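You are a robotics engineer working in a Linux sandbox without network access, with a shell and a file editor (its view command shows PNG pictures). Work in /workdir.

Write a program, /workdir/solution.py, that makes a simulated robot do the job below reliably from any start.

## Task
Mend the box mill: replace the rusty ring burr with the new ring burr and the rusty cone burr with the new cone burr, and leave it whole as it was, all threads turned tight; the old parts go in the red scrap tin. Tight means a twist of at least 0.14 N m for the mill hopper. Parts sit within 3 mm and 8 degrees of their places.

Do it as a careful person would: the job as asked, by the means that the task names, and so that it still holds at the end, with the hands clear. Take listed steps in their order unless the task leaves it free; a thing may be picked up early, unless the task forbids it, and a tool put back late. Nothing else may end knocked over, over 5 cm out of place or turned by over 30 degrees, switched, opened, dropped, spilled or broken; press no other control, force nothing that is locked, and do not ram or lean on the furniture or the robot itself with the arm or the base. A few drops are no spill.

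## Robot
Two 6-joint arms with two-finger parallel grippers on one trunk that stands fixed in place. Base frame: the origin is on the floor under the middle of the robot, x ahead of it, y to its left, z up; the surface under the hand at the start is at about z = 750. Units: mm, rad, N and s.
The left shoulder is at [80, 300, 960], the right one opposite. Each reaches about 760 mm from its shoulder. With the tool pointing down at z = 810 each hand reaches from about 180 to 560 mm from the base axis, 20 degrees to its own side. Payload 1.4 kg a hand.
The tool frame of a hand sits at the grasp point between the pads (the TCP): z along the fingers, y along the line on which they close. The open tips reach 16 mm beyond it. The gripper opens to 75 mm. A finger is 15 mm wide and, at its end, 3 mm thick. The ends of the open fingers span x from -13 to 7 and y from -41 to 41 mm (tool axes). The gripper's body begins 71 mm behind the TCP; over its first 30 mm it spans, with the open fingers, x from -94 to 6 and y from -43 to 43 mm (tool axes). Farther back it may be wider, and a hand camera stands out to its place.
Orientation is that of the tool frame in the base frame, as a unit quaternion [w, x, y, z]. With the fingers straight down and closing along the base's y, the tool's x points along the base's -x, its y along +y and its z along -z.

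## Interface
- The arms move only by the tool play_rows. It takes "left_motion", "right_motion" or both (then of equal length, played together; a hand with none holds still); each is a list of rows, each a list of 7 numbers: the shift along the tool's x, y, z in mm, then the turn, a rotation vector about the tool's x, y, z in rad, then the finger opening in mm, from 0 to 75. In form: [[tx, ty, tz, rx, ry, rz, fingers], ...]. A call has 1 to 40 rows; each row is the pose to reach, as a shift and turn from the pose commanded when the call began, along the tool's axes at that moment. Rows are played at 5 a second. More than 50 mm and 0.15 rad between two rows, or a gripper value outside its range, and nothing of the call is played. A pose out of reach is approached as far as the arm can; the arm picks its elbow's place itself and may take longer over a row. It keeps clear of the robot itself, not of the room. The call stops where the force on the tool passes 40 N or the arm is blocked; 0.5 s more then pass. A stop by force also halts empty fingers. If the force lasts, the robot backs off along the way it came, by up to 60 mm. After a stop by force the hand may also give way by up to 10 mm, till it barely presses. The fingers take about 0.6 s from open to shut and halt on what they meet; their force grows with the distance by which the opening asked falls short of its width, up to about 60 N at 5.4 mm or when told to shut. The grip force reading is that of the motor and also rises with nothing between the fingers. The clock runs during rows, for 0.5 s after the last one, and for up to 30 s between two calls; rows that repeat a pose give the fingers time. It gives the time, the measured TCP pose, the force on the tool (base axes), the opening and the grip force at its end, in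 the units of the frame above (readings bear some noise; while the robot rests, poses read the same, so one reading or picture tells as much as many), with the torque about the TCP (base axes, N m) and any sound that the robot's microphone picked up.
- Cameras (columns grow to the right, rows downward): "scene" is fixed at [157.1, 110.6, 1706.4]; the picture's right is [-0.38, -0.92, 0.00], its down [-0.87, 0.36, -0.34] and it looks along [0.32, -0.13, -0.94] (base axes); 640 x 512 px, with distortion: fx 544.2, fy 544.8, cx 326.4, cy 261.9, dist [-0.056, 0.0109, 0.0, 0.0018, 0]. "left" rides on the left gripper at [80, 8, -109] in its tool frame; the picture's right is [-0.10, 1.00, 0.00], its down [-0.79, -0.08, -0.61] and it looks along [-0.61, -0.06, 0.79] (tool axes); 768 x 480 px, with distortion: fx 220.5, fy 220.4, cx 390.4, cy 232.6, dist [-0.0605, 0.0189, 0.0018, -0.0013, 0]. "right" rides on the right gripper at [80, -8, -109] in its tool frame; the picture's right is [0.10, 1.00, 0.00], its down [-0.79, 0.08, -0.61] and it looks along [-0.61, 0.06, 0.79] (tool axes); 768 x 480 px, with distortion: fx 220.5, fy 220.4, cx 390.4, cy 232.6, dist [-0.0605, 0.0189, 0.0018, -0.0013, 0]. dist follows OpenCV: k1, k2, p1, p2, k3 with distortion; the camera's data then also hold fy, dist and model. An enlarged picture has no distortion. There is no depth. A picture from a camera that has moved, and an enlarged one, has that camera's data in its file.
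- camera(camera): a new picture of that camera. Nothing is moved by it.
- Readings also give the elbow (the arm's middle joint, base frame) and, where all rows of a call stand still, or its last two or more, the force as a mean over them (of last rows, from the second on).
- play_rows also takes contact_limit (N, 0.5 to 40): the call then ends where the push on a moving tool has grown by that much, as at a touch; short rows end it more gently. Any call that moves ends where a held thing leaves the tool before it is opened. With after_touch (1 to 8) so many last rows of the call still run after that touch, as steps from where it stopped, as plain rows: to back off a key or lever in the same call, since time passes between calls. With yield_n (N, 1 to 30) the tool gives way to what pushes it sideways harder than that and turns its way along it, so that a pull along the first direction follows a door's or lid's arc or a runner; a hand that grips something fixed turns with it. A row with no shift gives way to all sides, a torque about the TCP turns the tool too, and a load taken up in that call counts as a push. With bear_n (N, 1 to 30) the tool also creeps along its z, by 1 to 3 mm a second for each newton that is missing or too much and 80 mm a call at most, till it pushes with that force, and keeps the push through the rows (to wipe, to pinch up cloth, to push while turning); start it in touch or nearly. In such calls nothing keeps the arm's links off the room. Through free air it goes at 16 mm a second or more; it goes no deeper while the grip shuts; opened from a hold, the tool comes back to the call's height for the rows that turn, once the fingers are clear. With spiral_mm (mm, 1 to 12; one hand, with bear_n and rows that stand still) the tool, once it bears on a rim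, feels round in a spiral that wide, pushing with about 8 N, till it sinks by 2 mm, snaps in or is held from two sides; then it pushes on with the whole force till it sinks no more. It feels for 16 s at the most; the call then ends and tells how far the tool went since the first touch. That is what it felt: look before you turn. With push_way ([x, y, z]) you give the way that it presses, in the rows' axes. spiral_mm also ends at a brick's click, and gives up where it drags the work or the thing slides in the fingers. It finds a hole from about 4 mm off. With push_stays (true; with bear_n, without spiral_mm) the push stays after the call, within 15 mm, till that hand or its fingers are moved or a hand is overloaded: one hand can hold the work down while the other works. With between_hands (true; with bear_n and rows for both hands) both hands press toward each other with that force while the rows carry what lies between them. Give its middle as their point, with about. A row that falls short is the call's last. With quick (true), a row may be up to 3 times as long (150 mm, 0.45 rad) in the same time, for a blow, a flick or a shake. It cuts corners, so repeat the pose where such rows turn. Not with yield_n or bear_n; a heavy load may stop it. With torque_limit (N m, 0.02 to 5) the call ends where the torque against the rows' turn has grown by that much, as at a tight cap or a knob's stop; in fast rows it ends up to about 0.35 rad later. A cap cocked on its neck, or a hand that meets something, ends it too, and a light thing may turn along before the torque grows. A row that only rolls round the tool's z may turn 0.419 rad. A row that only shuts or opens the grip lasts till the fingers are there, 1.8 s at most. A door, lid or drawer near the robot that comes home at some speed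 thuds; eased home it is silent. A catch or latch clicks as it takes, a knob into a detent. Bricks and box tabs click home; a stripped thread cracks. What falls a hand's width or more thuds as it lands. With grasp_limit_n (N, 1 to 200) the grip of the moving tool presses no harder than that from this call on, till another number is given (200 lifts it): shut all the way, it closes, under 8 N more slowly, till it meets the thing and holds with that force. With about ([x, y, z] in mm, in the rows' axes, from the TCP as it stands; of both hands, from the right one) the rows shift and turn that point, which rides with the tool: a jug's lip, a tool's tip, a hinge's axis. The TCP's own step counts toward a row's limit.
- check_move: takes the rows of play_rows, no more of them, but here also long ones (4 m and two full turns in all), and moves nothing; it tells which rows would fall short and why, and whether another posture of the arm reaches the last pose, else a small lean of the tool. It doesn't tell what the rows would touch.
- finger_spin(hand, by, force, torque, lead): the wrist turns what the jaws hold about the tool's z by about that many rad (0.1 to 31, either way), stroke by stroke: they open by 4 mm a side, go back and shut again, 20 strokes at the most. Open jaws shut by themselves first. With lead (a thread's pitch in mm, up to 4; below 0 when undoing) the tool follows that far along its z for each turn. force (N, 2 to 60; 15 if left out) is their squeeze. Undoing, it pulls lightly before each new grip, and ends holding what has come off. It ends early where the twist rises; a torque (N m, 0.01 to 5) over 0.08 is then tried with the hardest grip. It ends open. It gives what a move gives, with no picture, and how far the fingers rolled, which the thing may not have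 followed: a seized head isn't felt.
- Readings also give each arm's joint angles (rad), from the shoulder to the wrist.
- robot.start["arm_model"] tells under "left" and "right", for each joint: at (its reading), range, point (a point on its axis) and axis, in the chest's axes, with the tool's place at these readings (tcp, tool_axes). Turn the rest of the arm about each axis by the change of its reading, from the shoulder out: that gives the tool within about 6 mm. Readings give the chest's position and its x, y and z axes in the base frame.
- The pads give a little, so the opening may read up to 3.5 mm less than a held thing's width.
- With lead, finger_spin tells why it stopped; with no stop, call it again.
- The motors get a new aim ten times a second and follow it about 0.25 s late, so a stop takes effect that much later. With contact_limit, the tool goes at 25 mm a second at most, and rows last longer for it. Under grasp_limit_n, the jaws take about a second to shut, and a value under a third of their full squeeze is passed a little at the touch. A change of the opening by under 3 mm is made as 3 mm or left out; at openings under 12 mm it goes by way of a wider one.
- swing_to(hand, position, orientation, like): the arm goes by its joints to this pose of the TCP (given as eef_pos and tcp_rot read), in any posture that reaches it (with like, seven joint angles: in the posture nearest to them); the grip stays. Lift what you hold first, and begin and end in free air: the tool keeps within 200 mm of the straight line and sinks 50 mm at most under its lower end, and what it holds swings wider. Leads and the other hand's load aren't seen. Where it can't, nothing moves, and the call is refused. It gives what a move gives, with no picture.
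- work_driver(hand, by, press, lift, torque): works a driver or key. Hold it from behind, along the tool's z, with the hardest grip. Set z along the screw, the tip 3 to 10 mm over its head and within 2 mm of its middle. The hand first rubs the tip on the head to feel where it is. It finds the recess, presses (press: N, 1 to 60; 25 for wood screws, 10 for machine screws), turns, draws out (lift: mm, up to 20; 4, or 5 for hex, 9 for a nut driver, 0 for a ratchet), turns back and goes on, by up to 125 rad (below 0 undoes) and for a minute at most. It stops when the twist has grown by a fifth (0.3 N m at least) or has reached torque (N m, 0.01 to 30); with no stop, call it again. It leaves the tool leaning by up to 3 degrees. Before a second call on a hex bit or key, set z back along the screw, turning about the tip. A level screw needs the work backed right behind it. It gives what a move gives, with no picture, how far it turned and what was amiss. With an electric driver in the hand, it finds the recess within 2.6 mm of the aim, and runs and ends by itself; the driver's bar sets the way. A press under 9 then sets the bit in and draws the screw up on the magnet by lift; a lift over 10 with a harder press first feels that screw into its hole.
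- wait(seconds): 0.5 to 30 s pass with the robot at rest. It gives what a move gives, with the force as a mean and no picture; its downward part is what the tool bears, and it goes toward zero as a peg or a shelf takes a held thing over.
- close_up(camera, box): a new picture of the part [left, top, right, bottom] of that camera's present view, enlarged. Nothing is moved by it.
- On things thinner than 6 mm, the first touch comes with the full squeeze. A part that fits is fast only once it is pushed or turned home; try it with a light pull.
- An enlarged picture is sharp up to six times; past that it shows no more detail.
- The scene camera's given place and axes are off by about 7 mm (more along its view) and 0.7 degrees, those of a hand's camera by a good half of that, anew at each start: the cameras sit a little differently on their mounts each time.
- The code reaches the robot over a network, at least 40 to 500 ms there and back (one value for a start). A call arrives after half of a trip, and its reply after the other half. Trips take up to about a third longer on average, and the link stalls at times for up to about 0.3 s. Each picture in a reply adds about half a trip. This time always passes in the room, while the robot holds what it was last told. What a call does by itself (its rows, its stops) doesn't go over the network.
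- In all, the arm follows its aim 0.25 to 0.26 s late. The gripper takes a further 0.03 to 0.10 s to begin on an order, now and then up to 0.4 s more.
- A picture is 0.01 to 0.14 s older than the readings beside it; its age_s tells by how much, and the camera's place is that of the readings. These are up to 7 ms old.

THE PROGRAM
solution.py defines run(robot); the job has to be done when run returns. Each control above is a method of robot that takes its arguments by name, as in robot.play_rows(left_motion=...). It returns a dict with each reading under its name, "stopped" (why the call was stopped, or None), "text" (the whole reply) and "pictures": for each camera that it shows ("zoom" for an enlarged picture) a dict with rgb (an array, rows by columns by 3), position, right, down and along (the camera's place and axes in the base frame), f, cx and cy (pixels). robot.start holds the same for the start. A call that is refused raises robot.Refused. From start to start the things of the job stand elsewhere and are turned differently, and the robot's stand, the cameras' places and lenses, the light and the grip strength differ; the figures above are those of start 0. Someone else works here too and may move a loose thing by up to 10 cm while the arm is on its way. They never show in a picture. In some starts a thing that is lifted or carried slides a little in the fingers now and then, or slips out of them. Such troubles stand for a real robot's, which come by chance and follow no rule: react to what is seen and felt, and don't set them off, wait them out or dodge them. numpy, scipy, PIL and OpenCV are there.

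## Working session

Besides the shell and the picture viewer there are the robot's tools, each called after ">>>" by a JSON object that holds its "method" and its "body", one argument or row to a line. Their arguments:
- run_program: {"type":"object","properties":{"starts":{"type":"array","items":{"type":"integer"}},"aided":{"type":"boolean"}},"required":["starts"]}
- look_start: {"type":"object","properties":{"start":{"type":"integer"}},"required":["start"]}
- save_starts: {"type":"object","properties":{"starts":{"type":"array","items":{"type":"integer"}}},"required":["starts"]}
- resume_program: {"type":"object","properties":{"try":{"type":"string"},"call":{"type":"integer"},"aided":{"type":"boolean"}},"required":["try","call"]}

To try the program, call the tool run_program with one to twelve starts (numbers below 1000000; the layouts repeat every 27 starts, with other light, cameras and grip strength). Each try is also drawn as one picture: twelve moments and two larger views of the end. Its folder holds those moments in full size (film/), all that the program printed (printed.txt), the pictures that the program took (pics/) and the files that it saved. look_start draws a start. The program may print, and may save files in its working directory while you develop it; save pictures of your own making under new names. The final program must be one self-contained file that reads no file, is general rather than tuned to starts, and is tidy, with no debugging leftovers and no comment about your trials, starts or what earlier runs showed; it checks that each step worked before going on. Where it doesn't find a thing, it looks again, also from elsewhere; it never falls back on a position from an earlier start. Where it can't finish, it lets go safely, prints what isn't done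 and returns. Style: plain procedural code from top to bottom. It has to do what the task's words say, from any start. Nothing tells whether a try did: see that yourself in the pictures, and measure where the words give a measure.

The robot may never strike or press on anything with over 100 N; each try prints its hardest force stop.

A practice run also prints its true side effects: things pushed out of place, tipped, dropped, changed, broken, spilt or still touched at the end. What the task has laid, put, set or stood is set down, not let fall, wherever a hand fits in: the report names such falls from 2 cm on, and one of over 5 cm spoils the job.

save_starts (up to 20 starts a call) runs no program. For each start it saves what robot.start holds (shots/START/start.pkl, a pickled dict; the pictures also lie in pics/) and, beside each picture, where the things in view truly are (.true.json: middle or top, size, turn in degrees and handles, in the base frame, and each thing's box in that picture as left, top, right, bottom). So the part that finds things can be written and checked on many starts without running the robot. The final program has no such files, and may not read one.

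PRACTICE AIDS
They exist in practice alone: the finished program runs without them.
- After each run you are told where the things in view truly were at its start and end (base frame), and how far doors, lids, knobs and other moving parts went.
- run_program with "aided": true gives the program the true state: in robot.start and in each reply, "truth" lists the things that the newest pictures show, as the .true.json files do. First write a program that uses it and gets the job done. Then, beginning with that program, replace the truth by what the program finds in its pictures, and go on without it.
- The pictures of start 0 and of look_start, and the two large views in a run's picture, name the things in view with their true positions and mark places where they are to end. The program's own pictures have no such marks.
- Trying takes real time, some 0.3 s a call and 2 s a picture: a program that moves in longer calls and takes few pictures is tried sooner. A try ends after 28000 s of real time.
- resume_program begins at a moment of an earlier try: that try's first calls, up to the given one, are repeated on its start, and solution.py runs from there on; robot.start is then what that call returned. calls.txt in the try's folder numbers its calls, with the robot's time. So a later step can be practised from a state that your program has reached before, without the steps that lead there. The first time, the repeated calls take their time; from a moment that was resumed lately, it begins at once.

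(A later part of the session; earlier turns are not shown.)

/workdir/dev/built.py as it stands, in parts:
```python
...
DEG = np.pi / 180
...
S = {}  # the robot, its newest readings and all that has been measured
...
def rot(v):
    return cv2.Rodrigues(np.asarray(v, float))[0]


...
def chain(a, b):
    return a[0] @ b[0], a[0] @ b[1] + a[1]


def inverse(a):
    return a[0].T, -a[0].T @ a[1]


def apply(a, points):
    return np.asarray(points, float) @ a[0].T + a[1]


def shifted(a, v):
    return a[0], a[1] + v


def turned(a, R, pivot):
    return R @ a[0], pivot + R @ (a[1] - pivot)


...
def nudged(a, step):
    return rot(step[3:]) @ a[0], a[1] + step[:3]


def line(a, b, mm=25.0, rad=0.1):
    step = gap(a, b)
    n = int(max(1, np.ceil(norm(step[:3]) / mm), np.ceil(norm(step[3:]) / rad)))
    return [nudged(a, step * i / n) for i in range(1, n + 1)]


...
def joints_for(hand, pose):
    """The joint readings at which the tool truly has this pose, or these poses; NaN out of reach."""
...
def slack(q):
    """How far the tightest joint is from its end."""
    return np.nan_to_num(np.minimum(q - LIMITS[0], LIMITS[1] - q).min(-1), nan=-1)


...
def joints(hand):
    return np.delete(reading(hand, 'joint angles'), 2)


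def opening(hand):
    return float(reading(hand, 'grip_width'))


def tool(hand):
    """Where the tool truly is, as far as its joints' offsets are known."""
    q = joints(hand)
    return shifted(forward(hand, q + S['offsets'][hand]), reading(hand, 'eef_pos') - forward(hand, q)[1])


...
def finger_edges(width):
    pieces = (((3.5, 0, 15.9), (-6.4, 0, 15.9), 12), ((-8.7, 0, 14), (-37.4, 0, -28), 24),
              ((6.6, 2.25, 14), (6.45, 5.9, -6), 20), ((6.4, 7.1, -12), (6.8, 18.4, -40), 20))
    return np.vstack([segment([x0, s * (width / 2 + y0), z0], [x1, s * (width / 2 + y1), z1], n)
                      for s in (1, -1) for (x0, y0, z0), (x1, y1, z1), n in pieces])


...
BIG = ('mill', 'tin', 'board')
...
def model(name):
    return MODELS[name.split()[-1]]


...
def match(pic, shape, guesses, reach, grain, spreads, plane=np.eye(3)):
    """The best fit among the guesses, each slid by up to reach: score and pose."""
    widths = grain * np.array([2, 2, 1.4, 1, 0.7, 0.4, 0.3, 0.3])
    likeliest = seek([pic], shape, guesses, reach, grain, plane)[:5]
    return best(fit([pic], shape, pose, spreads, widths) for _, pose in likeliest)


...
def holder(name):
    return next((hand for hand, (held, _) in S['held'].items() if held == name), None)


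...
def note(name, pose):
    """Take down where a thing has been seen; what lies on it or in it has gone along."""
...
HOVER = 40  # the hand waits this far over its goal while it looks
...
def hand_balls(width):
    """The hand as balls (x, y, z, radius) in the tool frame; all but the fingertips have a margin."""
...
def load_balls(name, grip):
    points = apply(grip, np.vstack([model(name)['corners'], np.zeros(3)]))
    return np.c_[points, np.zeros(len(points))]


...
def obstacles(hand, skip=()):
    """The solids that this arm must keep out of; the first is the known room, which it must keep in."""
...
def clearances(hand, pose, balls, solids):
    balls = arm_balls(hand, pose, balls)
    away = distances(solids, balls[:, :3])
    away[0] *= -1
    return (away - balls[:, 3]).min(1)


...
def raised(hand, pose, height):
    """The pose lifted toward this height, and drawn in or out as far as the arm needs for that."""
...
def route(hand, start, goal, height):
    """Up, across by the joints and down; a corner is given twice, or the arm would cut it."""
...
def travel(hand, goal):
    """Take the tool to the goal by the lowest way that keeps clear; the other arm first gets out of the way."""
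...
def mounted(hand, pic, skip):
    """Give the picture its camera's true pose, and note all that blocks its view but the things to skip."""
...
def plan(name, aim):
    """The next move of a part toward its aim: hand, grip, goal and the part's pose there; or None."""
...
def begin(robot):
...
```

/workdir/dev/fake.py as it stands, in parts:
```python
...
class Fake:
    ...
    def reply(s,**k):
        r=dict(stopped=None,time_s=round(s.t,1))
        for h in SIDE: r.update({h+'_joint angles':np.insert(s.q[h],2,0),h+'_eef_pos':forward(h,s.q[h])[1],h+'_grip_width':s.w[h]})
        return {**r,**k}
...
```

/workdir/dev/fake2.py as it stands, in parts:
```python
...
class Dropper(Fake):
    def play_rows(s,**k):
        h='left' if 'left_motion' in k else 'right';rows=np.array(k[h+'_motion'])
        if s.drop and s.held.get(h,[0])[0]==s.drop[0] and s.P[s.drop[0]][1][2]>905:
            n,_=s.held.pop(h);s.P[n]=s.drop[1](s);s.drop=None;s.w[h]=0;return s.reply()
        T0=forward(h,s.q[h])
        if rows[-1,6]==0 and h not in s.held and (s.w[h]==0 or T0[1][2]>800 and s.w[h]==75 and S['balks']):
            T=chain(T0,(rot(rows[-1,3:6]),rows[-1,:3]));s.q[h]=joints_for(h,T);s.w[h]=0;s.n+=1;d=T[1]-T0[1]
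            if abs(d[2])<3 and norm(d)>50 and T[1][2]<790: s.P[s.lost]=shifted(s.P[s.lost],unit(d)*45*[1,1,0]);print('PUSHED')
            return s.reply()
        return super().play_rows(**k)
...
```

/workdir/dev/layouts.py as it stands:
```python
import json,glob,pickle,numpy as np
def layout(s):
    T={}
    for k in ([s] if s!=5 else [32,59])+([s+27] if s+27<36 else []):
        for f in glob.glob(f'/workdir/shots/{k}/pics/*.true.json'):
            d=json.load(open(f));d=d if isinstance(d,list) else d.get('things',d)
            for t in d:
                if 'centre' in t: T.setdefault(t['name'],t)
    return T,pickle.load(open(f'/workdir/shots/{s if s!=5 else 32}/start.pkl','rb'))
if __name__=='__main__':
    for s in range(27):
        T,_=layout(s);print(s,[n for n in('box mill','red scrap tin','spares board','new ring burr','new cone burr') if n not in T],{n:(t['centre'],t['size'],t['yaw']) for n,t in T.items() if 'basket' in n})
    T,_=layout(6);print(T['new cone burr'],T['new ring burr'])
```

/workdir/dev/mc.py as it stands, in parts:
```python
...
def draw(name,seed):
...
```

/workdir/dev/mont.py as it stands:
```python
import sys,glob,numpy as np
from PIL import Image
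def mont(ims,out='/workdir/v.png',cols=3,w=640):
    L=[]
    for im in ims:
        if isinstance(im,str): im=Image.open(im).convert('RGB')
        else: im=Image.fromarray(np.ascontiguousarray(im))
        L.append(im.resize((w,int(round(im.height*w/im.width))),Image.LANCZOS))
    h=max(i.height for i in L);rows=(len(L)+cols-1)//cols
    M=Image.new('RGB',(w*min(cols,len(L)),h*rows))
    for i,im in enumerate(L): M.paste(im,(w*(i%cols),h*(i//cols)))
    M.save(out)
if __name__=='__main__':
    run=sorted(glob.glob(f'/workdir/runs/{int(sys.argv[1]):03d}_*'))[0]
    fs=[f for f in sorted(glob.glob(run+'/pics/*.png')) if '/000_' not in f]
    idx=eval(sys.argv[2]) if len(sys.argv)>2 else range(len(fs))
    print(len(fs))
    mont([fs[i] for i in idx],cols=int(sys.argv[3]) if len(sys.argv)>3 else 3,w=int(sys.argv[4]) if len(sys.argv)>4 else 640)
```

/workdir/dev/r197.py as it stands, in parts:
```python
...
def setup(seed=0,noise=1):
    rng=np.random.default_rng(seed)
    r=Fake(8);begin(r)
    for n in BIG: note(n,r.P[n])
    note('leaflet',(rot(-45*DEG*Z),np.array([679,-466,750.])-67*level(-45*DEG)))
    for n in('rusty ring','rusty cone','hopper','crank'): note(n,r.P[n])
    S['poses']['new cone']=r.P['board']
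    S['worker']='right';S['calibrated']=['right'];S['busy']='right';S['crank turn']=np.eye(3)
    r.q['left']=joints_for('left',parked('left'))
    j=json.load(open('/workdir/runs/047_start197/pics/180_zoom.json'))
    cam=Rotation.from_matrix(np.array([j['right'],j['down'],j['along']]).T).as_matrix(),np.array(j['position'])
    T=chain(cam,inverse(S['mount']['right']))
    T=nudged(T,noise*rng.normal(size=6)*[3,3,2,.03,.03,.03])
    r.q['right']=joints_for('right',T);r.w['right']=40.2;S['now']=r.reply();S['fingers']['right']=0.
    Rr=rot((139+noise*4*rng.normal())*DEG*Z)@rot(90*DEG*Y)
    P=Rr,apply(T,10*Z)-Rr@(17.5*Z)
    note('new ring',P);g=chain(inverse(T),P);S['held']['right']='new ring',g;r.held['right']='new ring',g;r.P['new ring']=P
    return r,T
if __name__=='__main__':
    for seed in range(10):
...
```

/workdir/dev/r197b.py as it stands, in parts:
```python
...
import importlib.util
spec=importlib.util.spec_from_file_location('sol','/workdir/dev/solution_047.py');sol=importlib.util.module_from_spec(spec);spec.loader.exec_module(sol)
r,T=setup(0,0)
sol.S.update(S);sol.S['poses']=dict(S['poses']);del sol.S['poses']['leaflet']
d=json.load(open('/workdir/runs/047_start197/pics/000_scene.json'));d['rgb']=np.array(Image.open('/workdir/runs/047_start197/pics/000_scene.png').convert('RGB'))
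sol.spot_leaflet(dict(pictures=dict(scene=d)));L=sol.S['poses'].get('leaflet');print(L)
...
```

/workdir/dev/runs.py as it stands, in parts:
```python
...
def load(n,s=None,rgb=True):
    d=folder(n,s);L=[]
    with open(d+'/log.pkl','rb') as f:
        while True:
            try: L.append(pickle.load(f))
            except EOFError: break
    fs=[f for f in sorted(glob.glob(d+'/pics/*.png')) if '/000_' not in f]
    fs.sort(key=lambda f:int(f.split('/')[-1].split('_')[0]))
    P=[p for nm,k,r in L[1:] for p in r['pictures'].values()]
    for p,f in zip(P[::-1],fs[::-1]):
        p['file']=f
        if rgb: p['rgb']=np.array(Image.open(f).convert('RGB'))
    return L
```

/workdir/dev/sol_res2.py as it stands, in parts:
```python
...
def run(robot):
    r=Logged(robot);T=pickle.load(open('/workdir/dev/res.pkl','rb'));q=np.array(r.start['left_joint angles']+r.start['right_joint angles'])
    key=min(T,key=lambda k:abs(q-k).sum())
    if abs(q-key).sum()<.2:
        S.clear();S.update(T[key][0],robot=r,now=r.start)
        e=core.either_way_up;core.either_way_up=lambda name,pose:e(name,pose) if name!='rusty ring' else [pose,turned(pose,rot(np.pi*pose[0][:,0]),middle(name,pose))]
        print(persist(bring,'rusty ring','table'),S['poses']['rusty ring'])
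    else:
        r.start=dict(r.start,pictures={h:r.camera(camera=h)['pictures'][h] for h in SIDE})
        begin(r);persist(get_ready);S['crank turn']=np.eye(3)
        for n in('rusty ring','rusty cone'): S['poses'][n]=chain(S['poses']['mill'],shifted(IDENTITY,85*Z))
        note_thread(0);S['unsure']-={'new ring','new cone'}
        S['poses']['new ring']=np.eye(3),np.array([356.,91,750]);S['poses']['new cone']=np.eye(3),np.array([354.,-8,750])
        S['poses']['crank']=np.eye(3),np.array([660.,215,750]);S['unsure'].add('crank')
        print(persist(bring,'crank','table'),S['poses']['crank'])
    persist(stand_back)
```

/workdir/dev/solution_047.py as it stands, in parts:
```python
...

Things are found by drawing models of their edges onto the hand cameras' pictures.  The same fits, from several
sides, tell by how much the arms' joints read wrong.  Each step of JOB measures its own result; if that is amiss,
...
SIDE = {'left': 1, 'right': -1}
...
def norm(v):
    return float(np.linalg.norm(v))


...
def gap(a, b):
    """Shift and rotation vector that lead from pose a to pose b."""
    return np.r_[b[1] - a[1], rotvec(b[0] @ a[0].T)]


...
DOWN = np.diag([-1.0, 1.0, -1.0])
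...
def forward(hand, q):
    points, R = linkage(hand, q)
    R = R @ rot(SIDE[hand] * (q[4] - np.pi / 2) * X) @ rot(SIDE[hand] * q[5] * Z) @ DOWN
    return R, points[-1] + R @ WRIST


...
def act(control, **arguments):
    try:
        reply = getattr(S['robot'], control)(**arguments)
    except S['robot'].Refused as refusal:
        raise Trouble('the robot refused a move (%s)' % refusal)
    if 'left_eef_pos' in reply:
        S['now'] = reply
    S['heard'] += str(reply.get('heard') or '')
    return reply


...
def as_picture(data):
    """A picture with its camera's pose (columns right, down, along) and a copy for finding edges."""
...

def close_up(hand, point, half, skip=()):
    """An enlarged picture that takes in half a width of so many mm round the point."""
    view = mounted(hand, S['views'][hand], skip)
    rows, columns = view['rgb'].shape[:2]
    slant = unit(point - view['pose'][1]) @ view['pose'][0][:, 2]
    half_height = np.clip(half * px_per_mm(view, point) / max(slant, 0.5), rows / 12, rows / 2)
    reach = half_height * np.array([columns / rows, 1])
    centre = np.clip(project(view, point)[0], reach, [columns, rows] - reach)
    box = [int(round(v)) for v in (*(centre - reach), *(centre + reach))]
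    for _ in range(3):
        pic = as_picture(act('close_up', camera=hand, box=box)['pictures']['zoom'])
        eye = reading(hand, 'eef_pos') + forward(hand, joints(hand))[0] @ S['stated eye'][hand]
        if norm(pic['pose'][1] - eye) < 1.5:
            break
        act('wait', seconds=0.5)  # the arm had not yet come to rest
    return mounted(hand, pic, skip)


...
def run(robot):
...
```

```bash
cd /workdir/dev; cat > r197c.py <<'EOF'
from r197 import *
L=(rot(-45.4*DEG*Z),np.array([613.9,-400.7,750]))
core.follow=lambda *a,**k:None
names=None
def why(hand,goal):
    start,solids=tool(hand),obstacles(hand)
    names=['room','table','body','drumL','drumR','idle']+[n for n,p in S['poses'].items() if not holder(n) and (n in BIG or n not in S['unsure']) for _ in model(n)['solids']]
    balls=np.vstack([hand_balls(opening(hand))]+[load_balls(*S['held'][hand]) for _ in S['held'].keys() & {hand}])
    ends=np.minimum(*(clearances(hand,p,balls,solids) for p in (start,goal)))
    for rise in range(0,260,50):
        poses=route(hand,start,goal,max(start[1][2],goal[1][2])+rise)
        fine=[pose for a,b in zip([start]+poses,poses) for pose in line(a,b,15,0.07)]
        sl=[slack(joints_for(hand,p)) for p in fine];c=np.array([clearances(hand,p,balls,solids) for p in fine])-np.minimum(ends-2,1)
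        k=np.nanargmin(np.nanmin(c,0));i=np.nanargmin(c[:,k])
        print('     rise',rise,'slack %.2f'%min(sl),'at',np.argmin(sl),'/',len(fine),names[k],'%.1f'%c[i,k],'end %.1f'%ends[k],'at',i,np.round(fine[i][1]))
for seed in range(int(sys.argv[1]),int(sys.argv[2])):
    r,T=setup(seed,1);rng=np.random.default_rng(seed+99)
    note('leaflet',L)
    for n in BIG: note(n,nudged(S['poses'][n],rng.normal(size=6)*[6,6,0,0,0,.03]))
    S['offsets']['right']=rng.normal(size=6)*[.8,1.5,1.5,3,2,3]*DEG*1.2
    r.q['right']=joints_for('right',T);S['now']=r.reply()
    P=S['poses']['new ring'];sw=rng.uniform(-10,24)
    P=turned(P,rot(sw*DEG*T[0][:,1]),apply(T,8*Z));P=shifted(P,-rng.uniform(0,6)*Z)
    P=turned(P,rot(rng.normal(size=3)*4*DEG),apply(T,8*Z))
    g=chain(inverse(T),P);S['held']['right']='new ring',g;note('new ring',P)
    S['attempt']=3
    buf=io.StringIO()
    with contextlib.redirect_stdout(buf):
        m=plan('new ring','table');res='noplan'
        if m:
            hand,grip,goal,pose=m
            G=chain(shifted(pose,HOVER*Z),inverse(grip))
            try: travel(hand,G);res='ok'
            except Trouble as e: res='FAIL'
    t=buf.getvalue()
    if res!='ok' or 'margin 30' not in t and 'margin 14' not in t:
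        print(seed,res,round(sw),' | '.join(x[4:] for x in t.split('\n'))[:250],flush=True)
        if m: why(hand,G)
EOF
(timeout 100 python3 r197c.py 0 90 > /tmp/a.txt 2>&1 &) ; timeout 100 python3 r197c.py 100 190 > /tmp/b.txt 2>&1; sleep 1; cat /tmp/a.txt /tmp/b.txt
```

```text
(no output)
```

```bash
cd /workdir/dev; cat > replay.py <<'EOF'
import sys,glob,json,pickle,importlib.util,numpy as np
from PIL import Image
sys.path.insert(0,'/workdir/dev')
from layouts import layout
spec=importlib.util.spec_from_file_location('sol','/workdir/dev/solution_047.py');sol=importlib.util.module_from_spec(spec);spec.loader.exec_module(sol)
globals().update({k:v for k,v in vars(sol).items() if not k.startswith('__')})
np.set_printoptions(precision=2,suppress=True,linewidth=200)
RUN='/workdir/runs/047_start197'
def load(f):
    d=json.load(open(f[:-4]+'.json'));d['rgb']=np.array(Image.open(f).convert('RGB'));return d
calls=[l.split()[-1] for l in open(RUN+'/calls.txt') if l.strip() and l[0].isdigit()]
files=[f for f in sorted(glob.glob(RUN+'/pics/*.png')) if '/000_' not in f]
groups=[];k=0;cnt=0
for i,c in enumerate(calls):
    if c in('camera','close_up'):
        cnt+=1
        if c=='camera' or cnt==3 or calls[i+1]!='wait': groups.append((i+1,files[k]));cnt=0
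        k+=1
print(k,len(files),[g[0] for g in groups])
class Rep:
    Refused=KeyError
    def __init__(s):
        T,st=layout(8);s.q={h:np.delete(np.array(st[h+'_joint angles']),2) for h in SIDE};s.w=dict.fromkeys(SIDE,75.);s.grips=0
        s.start={**st,**s.reply(),'pictures':{c:load(RUN+'/pics/000_%s.png'%c) for c in('left','right','scene')}}
        s.mount={h:chain(inverse(forward(h,s.q[h])),as_picture(s.start['pictures'][h])['pose']) for h in SIDE}
    def reply(s,**k):
        r=dict(stopped=None)
        for h in SIDE: r.update({h+'_joint angles':np.insert(s.q[h],2,0),h+'_eef_pos':forward(h,s.q[h])[1],h+'_grip_width':s.w[h]})
        return {**r,**k}
    def ik(s,h,T): return joints_for(h,T)+S['offsets'][h]
    def play_rows(s,**k):
        h='left' if 'left_motion' in k else 'right';r=np.array(k[h+'_motion'])[-1]
        s.q[h]=s.ik(h,chain(forward(h,s.q[h]),(rot(r[3:6]),r[:3])))
        if r[6]>0: s.w[h]=r[6]
        elif s.w[h]>45: s.w[h]=40.2;s.grips+=1
        elif s.grips<3: s.w[h]=0
        return s.reply()
    def pic(s,h,key):
        n,f=groups.pop(0);d=load(f);T=chain(as_picture(d)['pose'],inverse(s.mount[h]));g=gap(forward(h,s.q[h]),T)
        print('  pic',n,f[-12:],'jump %.0f mm %.0f deg'%(norm(g[:3]),norm(g[3:])/DEG));s.q[h]=s.ik(h,T)
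        return s.reply(pictures={key:d})
    def camera(s,camera): return s.pic(camera,camera)
    def close_up(s,camera,box): return s.pic(camera,'zoom')
    def wait(s,seconds): return s.reply()
tr=sol.travel
def travel2(hand,goal):
    try: tr(hand,goal)
    except Trouble as e:
        print('FAILED travel',hand,goal,tool(hand));pickle.dump(({k:v for k,v in S.items() if k not in('robot','views')},hand,goal),open('/tmp/fail197.pkl','wb'));sys.exit()
sol.travel=travel2
adv=sol.set_down
def sd(hand,name,pose,goal):
    print('SET DOWN',goal,pose,S['poses'],S['offsets']);pickle.dump({k:v for k,v in S.items() if k not in('robot','views')},open('/tmp/state197.pkl','wb'));adv(hand,name,pose,goal)
sol.set_down=sd
sol.run(Rep())
EOF
timeout 250 python3 replay.py 2>&1 | tail -120
```

```text
66 66 [2, 3, 4, 7, 8, 9, 11, 12, 16, 18, 24, 27, 29, 30, 32, 38, 42, 44, 46, 47, 53, 64, 70, 73, 75, 77, 78, 84, 93, 103, 109, 112, 114, 120, 126, 132, 138, 145, 155]
  pic 2 002_left.png jump 3 mm 1 deg
  pic 3 003_zoom.png jump 0 mm 0 deg
  pic 4 005_zoom.png jump 0 mm 0 deg
  pic 7 09_right.png jump 2 mm 0 deg
  pic 8 010_zoom.png jump 0 mm 0 deg
  pic 9 012_zoom.png jump 0 mm 0 deg
  pic 11 015_zoom.png jump 4 mm 0 deg
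  pic 12 016_zoom.png jump 0 mm 0 deg
  pic 16 021_zoom.png jump 4 mm 1 deg
  pic 18 023_zoom.png jump 4 mm 1 deg
  pic 24 031_zoom.png jump 2 mm 1 deg
  pic 27 035_zoom.png jump 3 mm 0 deg
  pic 29 037_zoom.png jump 3 mm 1 deg
  pic 30 038_zoom.png jump 0 mm 0 deg
  pic 32 041_zoom.png jump 2 mm 1 deg
  pic 38 048_zoom.png jump 1 mm 1 deg
  pic 42 053_zoom.png jump 2 mm 0 deg
  pic 44 055_zoom.png jump 11 mm 5 deg
  pic 46 058_zoom.png jump 4 mm 0 deg
  pic 47 059_zoom.png jump 0 mm 0 deg
  pic 53 066_zoom.png jump 4 mm 5 deg
Trouble: the new ring slipped from the fingers
  pic 64 079_zoom.png jump 1 mm 0 deg
  pic 70 086_zoom.png jump 2 mm 1 deg
  pic 73 090_zoom.png jump 3 mm 1 deg
  pic 75 092_zoom.png jump 2 mm 1 deg
  pic 77 095_zoom.png jump 4 mm 1 deg
  pic 78 096_zoom.png jump 0 mm 0 deg
  pic 84 102_zoom.png jump 2 mm 0 deg
Trouble: the new ring slipped from the fingers
  pic 93 112_zoom.png jump 153 mm 57 deg
Trouble: the board is not where it was
  pic 103 124_zoom.png jump 132 mm 32 deg
  pic 109 130_zoom.png jump 86 mm 44 deg
  pic 112 134_zoom.png jump 64 mm 48 deg
  pic 114 136_zoom.png jump 31 mm 46 deg
  pic 120 143_zoom.png jump 78 mm 47 deg
  pic 126 149_zoom.png jump 79 mm 3 deg
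  pic 132 155_zoom.png jump 0 mm 0 deg
  pic 138 162_zoom.png jump 0 mm 0 deg
  pic 145 169_zoom.png jump 4 mm 0 deg
  pic 155 180_zoom.png jump 7 mm 0 deg
SET DOWN table (array([[ 0.17, -0.98,  0.05],
       [ 0.94,  0.17,  0.3 ],
       [-0.31,  0.  ,  0.95]]), array([299.46, -23.04, 756.54])) {'mill': (array([[ 0.61, -0.79, -0.  ],
       [ 0.79,  0.61, -0.  ],
       [ 0.  , -0.  ,  1.  ]]), array([467.16, -50.65, 751.04])), 'tin': (array([[ 0.99, -0.1 ,  0.  ],
       [ 0.1 ,  0.99,  0.  ],
       [ 0.  ,  0.  ,  1.  ]]), array([ 531.82, -259.28,  750.  ])), 'board': (array([[ 0.7 , -0.71,  0.  ],
       [ 0.71,  0.7 ,  0.  ],
       [ 0.  ,  0.  ,  1.  ]]), array([ 294.74, -382.51,  750.  ])), 'leaflet': (array([[ 0.7 ,  0.71,  0.  ],
       [-0.71,  0.7 ,  0.  ],
       [ 0.  ,  0.  ,  1.  ]]), array([ 613.91, -400.67,  750.  ])), 'new ring': (array([[-0.  ,  0.77,  0.64],
       [ 0.  ,  0.64, -0.77],
       [-1.  ,  0.  , -0.01]]), array([ 363.07, -404.75,  804.58])), 'new cone': (array([[ 0.7 , -0.71,  0.  ],
       [ 0.71,  0.7 ,  0.  ],
       [ 0.  ,  0.  ,  1.  ]]), array([ 294.74, -382.51,  750.  ])), 'crank': (array([[-0.61,  0.8 , -0.  ],
       [-0.8 , -0.61, -0.  ],
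       [-0.  ,  0.  ,  1.  ]]), array([466.87, -50.74, 892.04])), 'rusty ring': (array([[ 0.61, -0.79, -0.  ],
       [ 0.79,  0.61, -0.  ],
       [ 0.  , -0.  ,  1.  ]]), array([466.99, -50.71, 836.04])), 'rusty cone': (array([[ 0.61, -0.79, -0.  ],
       [ 0.79,  0.61, -0.  ],
       [ 0.  , -0.  ,  1.  ]]), array([466.99, -50.71, 836.04])), 'hopper': (array([[ 0.61, -0.79, -0.  ],
       [ 0.79,  0.61, -0.  ],
       [ 0.  , -0.  ,  1.  ]]), array([466.99, -50.71, 836.04]))} {'left': array([0., 0., 0., 0., 0., 0.]), 'right': array([ 0.  ,  0.01,  0.  ,  0.06, -0.01, -0.02])}
Traceback (most recent call last):
  File "/workdir/dev/replay.py", line 55, in <module>
    sol.run(Rep())
    ~~~~~~~^^^^^^^
  File "/workdir/dev/solution_047.py", line 1915, in run
    if not persist(*step):
           ~~~~~~~^^^^^^^
  File "/workdir/dev/solution_047.py", line 1872, in persist
    step(*arguments)
    ~~~~^^^^^^^^^^^^
  File "/workdir/dev/solution_047.py", line 1703, in bring
    advance(name, aim)
    ~~~~~~~^^^^^^^^^^^
  File "/workdir/dev/solution_047.py", line 1689, in advance
    set_down(hand, name, pose, goal)
    ~~~~~~~~^^^^^^^^^^^^^^^^^^^^^^^^
  File "/workdir/dev/replay.py", line 53, in sd
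    print('SET DOWN',goal,pose,S['poses'],S['offsets']);pickle.dump({k:v for k,v in S.items() if k not in('robot','views')},open('/tmp/state197.pkl','wb'));adv(hand,name,pose,goal)
                                                                                                                                                            ~~~^^^^^^^^^^^^^^^^^^^^^
  File "/workdir/dev/solution_047.py", line 1559, in set_down
    see_held(hand)
    ~~~~~~~~^^^^^^
  File "/workdir/dev/solution_047.py", line 983, in see_held
    pic = close_up(hand, middle(name, pose), shape['size'] + 8, [name])
  File "/workdir/dev/solution_047.py", line 905, in close_up
    pic = as_picture(act('close_up', camera=hand, box=box)['pictures']['zoom'])
                     ~~~^^^^^^^^^^^^^^^^^^^^^^^^^^^^^^^^^^
  File "/workdir/dev/solution_047.py", line 221, in act
    reply = getattr(S['robot'], control)(**arguments)
  File "/workdir/dev/replay.py", line 43, in close_up
    def close_up(s,camera,box): return s.pic(camera,'zoom')
                                       ~~~~~^^^^^^^^^^^^^^^
  File "/workdir/dev/replay.py", line 39, in pic
    n,f=groups.pop(0);d=load(f);T=chain(as_picture(d)['pose'],inverse(s.mount[h]));g=gap(forward(h,s.q[h]),T)
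        ~~~~~~~~~~^^^
IndexError: pop from empty list
```

```bash
cd /workdir/dev; cat > r197d.py <<'EOF'
from r197 import *
import pickle
core.follow=lambda *a,**k:None
def why(hand,goal):
    start,solids=tool(hand),obstacles(hand)
    names=['room','table','body','drumL','drumR','idle']+[n for n,p in S['poses'].items() if not holder(n) and (n in BIG or n not in S['unsure']) for _ in model(n)['solids']]
    balls=np.vstack([hand_balls(opening(hand))]+[load_balls(*S['held'][hand]) for _ in S['held'].keys() & {hand}])
    ends=np.minimum(*(clearances(hand,p,balls,solids) for p in (start,goal)))
    for rise in range(0,260,50):
        poses=route(hand,start,goal,max(start[1][2],goal[1][2])+rise)
        fine=[pose for a,b in zip([start]+poses,poses) for pose in line(a,b,15,0.07)]
        sl=[slack(joints_for(hand,p)) for p in fine];c=np.array([clearances(hand,p,balls,solids) for p in fine])-np.minimum(ends-2,1)
        k=np.nanargmin(np.nanmin(c,0));i=np.nanargmin(c[:,k])
        print('     rise',rise,'slack %.2f'%min(sl),'at',np.argmin(sl),'/',len(fine),names[k],'%.1f'%c[i,k],'end %.1f'%ends[k],'at',i,np.round(fine[i][1]),'last',np.round(raised(hand,goal,max(start[1][2],goal[1][2])+rise)[1]))
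def state(seed):
    r=Fake(8);begin(r);S.update(pickle.load(open('/tmp/state197.pkl','rb')));rng=np.random.default_rng(seed)
    T=tool('right');d=np.r_[rng.uniform(0,14),rng.normal()*4,0]
    for n in BIG: note(n,nudged(S['poses'][n],rng.normal(size=6)*[3,3,0,0,0,.02]+np.r_[d,0,0,0]))
    S['offsets']['right']=S['offsets']['right']+rng.normal(size=6)*[.8,1.5,1.5,3,2,3]*DEG*.5
    r.q={h:joints(h) for h in SIDE};r.q['right']=joints_for('right',T);r.w['right']=40.2;S['now']=r.reply()
    P=turned(S['poses']['new ring'],rot(rng.normal(size=3)*3*DEG),apply(T,8*Z))
    S['held']['right']=r.held['right']='new ring',chain(inverse(T),P);note('new ring',P);r.P['new ring']=P
    S['attempt']=3
    return r
if __name__=='__main__':
  for seed in range(int(sys.argv[1]),int(sys.argv[2])):
    state(seed)
    buf=io.StringIO()
    with contextlib.redirect_stdout(buf):
        m=plan('new ring','table');res='noplan'
        if m:
            hand,grip,goal,pose=m
            G=chain(shifted(pose,HOVER*Z),inverse(grip))
            try: travel(hand,G);res='ok'
            except Trouble as e: res='FAIL'
    t=buf.getvalue()
    print(seed,res,' | '.join(x[4:] for x in t.split('\n'))[:250],flush=True)
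    if res=='FAIL': why(hand,G)
EOF
(timeout 100 python3 r197d.py 0 12 > /tmp/a.txt 2>&1 &) ; timeout 100 python3 r197d.py 100 112 > /tmp/b.txt 2>&1; sleep 2; cat /tmp/a.txt /tmp/b.txt
```

```text
0 ok PLAN new ring right -> table 2.05 slant 66 | from [ 376. -420.  813.] tilt 21 q [1.37 1.16 1.43 0.39] | to [318. -24. 778.] tilt 48 q [ 2.55 -0.71  1.38 -0.19] lean 18 | travel right [317.74 -23.65 818.42] rise 100 margin 14 rows 26 | 
1 FAIL PLAN new ring right -> table 2.19 slant 69 | from [ 376. -420.  813.] tilt 21 q [1.35 1.15 1.49 0.44] | to [ 357. -143.  778.] tilt 51 q [ 2.72 -0.9   1.4  -0.11] lean 18 | 
     rise 0 slack 0.35 at 32 / 33 table -0.1 end 33.1 at 16 [ 415. -280.  786.] last [ 357. -143.  818.]
     rise 50 slack 0.22 at 4 / 39 drumR -0.5 end 10.6 at 37 [ 357. -143.  831.] last [ 357. -143.  868.]
     rise 100 slack 0.08 at 7 / 47 drumR -0.5 end 10.6 at 45 [ 357. -143.  831.] last [ 357. -143.  918.]
     rise 150 slack 0.07 at 11 / 54 drumR -0.5 end 10.6 at 52 [ 357. -143.  833.] last [ 357. -143.  968.]
     rise 200 slack 0.07 at 11 / 57 drumR -0.9 end 10.6 at 55 [ 357. -143.  832.] last [ 357. -143. 1018.]
     rise 250 slack 0.07 at 12 / 61 drumR -1.0 end 10.6 at 59 [ 357. -143.  832.] last [ 357. -143. 1068.]
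2 ok PLAN new ring right -> side 2.24 slant 72 | from [ 376. -420.  813.] tilt 21 q [1.36 1.16 1.46 0.37] | to [ 373. -486.  779.] tilt 19 q [1.89 0.59 1.27 1.61] lean 90 | travel right [ 372.77 -486.46  819.42] rise 0 margin 30 rows 15 | 
3 ok PLAN new ring right -> side 2.18 slant 74 | from [ 376. -420.  813.] tilt 21 q [1.35 1.19 1.45 0.38] | to [ 373. -487.  779.] tilt 16 q [1.94 0.54 1.3  1.57] lean 90 | travel right [ 373.31 -486.7   819.38] rise 0 margin 30 rows 15 | 
4 ok PLAN new ring right -> table 2.05 slant 68 | from [ 376. -420.  813.] tilt 21 q [1.36 1.18 1.42 0.44] | to [ 357. -143.  778.] tilt 50 q [ 2.68 -0.75  1.15 -0.25] lean 18 | travel right [ 357.21 -143.47  818.23] rise 150 margin 6 rows 29 | 
5 ok PLAN new ring right -> table 1.99 slant 65 | from [ 376. -420.  813.] tilt 21 q [1.36 1.19 1.44 0.37] | to [ 357. -143.  778.] tilt 47 q [ 2.66 -0.65  1.2  -0.44] lean 18 | travel right [ 357.24 -143.2   818.49] rise 25 margin 6 rows 21 | 
6 ok PLAN new ring right -> table 2.2 slant 69 | from [ 376. -420.  813.] tilt 21 q [1.36 1.17 1.47 0.44] | to [ 357. -144.  778.] tilt 51 q [ 2.69 -0.79  1.18 -0.23] lean 18 | travel right [ 357.2  -143.58  818.12] rise 150 margin 6 rows 29 | 
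100 ok PLAN new ring right -> side 2.11 slant 73 | from [ 376. -420.  813.] tilt 21 q [1.37 1.19 1.42 0.41] | to [ 344. -511.  779.] tilt 17 q [ 1.98  0.54  1.85 -1.49] lean 90 | travel right [ 344.04 -511.32  819.3 ] rise 25 margin 30 rows 21 | 
101 ok PLAN new ring right -> side 2.22 slant 74 | from [ 376. -420.  813.] tilt 21 q [1.36 1.17 1.47 0.38] | to [ 335. -172.  779.] tilt 17 q [ 2.1   0.56  1.87 -1.4 ] lean 90 | travel right [ 335.04 -171.93  819.48] rise 100 margin 30 rows 33 | 
102 ok PLAN new ring right -> table 2.05 slant 66 | from [ 376. -420.  813.] tilt 21 q [1.38 1.14 1.4  0.37] | to [ 376. -480.  778.] tilt 48 q [ 2.49 -0.5   0.99 -0.61] lean 18 | travel right [ 375.76 -480.4   818.43] rise 25 margin 30 rows 17 | 
103 ok PLAN new ring right -> table 1.95 slant 64 | from [ 376. -420.  813.] tilt 21 q [1.36 1.13 1.44 0.38] | to [299. -44. 779.] tilt 46 q [ 2.55 -0.58  1.15 -0.45] lean 18 | travel right [298.85 -43.92 818.64] rise 100 margin 14 rows 28 | 
104 ok PLAN new ring right -> side 2.2 slant 75 | from [ 376. -420.  813.] tilt 21 q [1.37 1.16 1.42 0.39] | to [ 322. -149.  779.] tilt 16 q [2.21 0.46 1.29 1.62] lean 90 | travel right [ 321.91 -149.1   819.44] rise 0 margin 30 rows 11 | 
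105 ok PLAN new ring right -> side 2.1 slant 72 | from [ 376. -420.  813.] tilt 21 q [1.35 1.17 1.47 0.38] | to [ 344. -511.  779.] tilt 18 q [ 2.01  0.47  1.91 -1.56] lean 90 | travel right [ 343.69 -511.05  819.35] rise 25 margin 30 rows 21 | 
106 ok PLAN new ring right -> table 2.32 slant 69 | from [ 376. -420.  813.] tilt 21 q [1.36 1.17 1.43 0.37] | to [319. -24. 778.] tilt 51 q [ 2.53 -0.7   1.15 -0.36] lean 18 | travel right [318.5  -24.3  818.12] rise 100 margin 14 rows 28 | 
107 ok PLAN new ring right -> table 4.55 slant 71 | from [ 376. -420.  813.] tilt 21 q [1.36 1.19 1.43 0.4 ] | to [299. -45. 778.] tilt 53 q [ 2.64 -0.78  1.06 -0.38] lean 18 | travel right [298.69 -44.56 817.88] rise 75 margin 6 rows 26 | 
108 ok PLAN new ring right -> table 2.88 slant 71 | from [ 376. -420.  813.] tilt 21 q [1.36 1.11 1.44 0.39] | to [ 357. -144.  778.] tilt 53 q [ 2.7  -0.88  1.1  -0.36] lean 18 | travel right [ 357.19 -143.74  817.97] rise 25 margin 1 rows 21 | 
109 ok PLAN new ring right -> side 2.1 slant 74 | from [ 376. -420.  813.] tilt 21 q [1.36 1.13 1.45 0.4 ] | to [ 394. -467.  779.] tilt 17 q [1.85 0.57 1.3  1.58] lean 90 | travel right [ 393.99 -467.32  819.42] rise 0 margin 30 rows 14 | 
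110 ok PLAN new ring right -> side 2.19 slant 73 | from [ 376. -420.  813.] tilt 21 q [1.35 1.14 1.44 0.4 ] | to [ 334. -153.  779.] tilt 17 q [ 2.1   0.49  1.86 -1.47] lean 90 | travel right [ 333.92 -152.7   819.43] rise 100 margin 30 rows 34 | 
111 ok PLAN new ring right -> side 2.13 slant 72 | from [ 376. -420.  813.] tilt 21 q [1.38 1.15 1.46 0.37] | to [ 343. -511.  779.] tilt 19 q [ 2.02  0.49  1.92 -1.65] lean 90 | travel right [ 343.01 -510.75  819.39] rise 25 margin 30 rows 22 | 
```

```bash
cd /workdir/dev; cat > r197e.py <<'EOF'
from r197 import *
import pickle
from PIL import Image
from mont import mont
r=Fake(8);begin(r);S.update(pickle.load(open('/tmp/state197.pkl','rb')))
n,g=S['held']['right'];print('hold point in tool',apply(g,17.5*Z),'axis',g[0][:,2],'mount score',S['mount score'],S['mount']['right'][1],S['stated eye']['right'])
f='/workdir/runs/047_start197/pics/180_zoom'
d=json.load(open(f+'.json'));d['rgb']=np.array(Image.open(f+'.png').convert('RGB'))
pic=mounted('right',as_picture(d),['new ring'])
im=draw(pic,ring_edges,S['poses']['new ring'])
pic2=dict(pic,blockers=np.zeros((0,14,4)));e=finger_edges(40.2)
im=draw(pic2,lambda eye:e,tool('right'),im,(255,0,0))
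sc,P=match(pic,ring_edges,[shifted(S['poses']['new ring'],k*Z) for k in range(-9,10,3)],6,0.6,(3,(3,3,1e-3)),pic['pose'][0])
print(sc,apply(chain(inverse(tool('right')),P),17.5*Z))
mont([im,'/workdir/runs/047_start197/pics/169_zoom.png','/workdir/runs/047_start197/pics/066_zoom.png','/workdir/runs/047_start197/pics/112_zoom.png'],cols=2,w=768)
EOF
python3 r197e.py
```

```text
hold point in tool [-0.46  0.05  8.45] axis [-0.94 -0.   -0.35] mount score {'left': 0.4, 'right': 0.8690670480062334} [  83.83   -9.46 -111.91] [  81.91   -7.99 -109.37]
0.6927147205999984 [-0.58  0.07  8.66]
```

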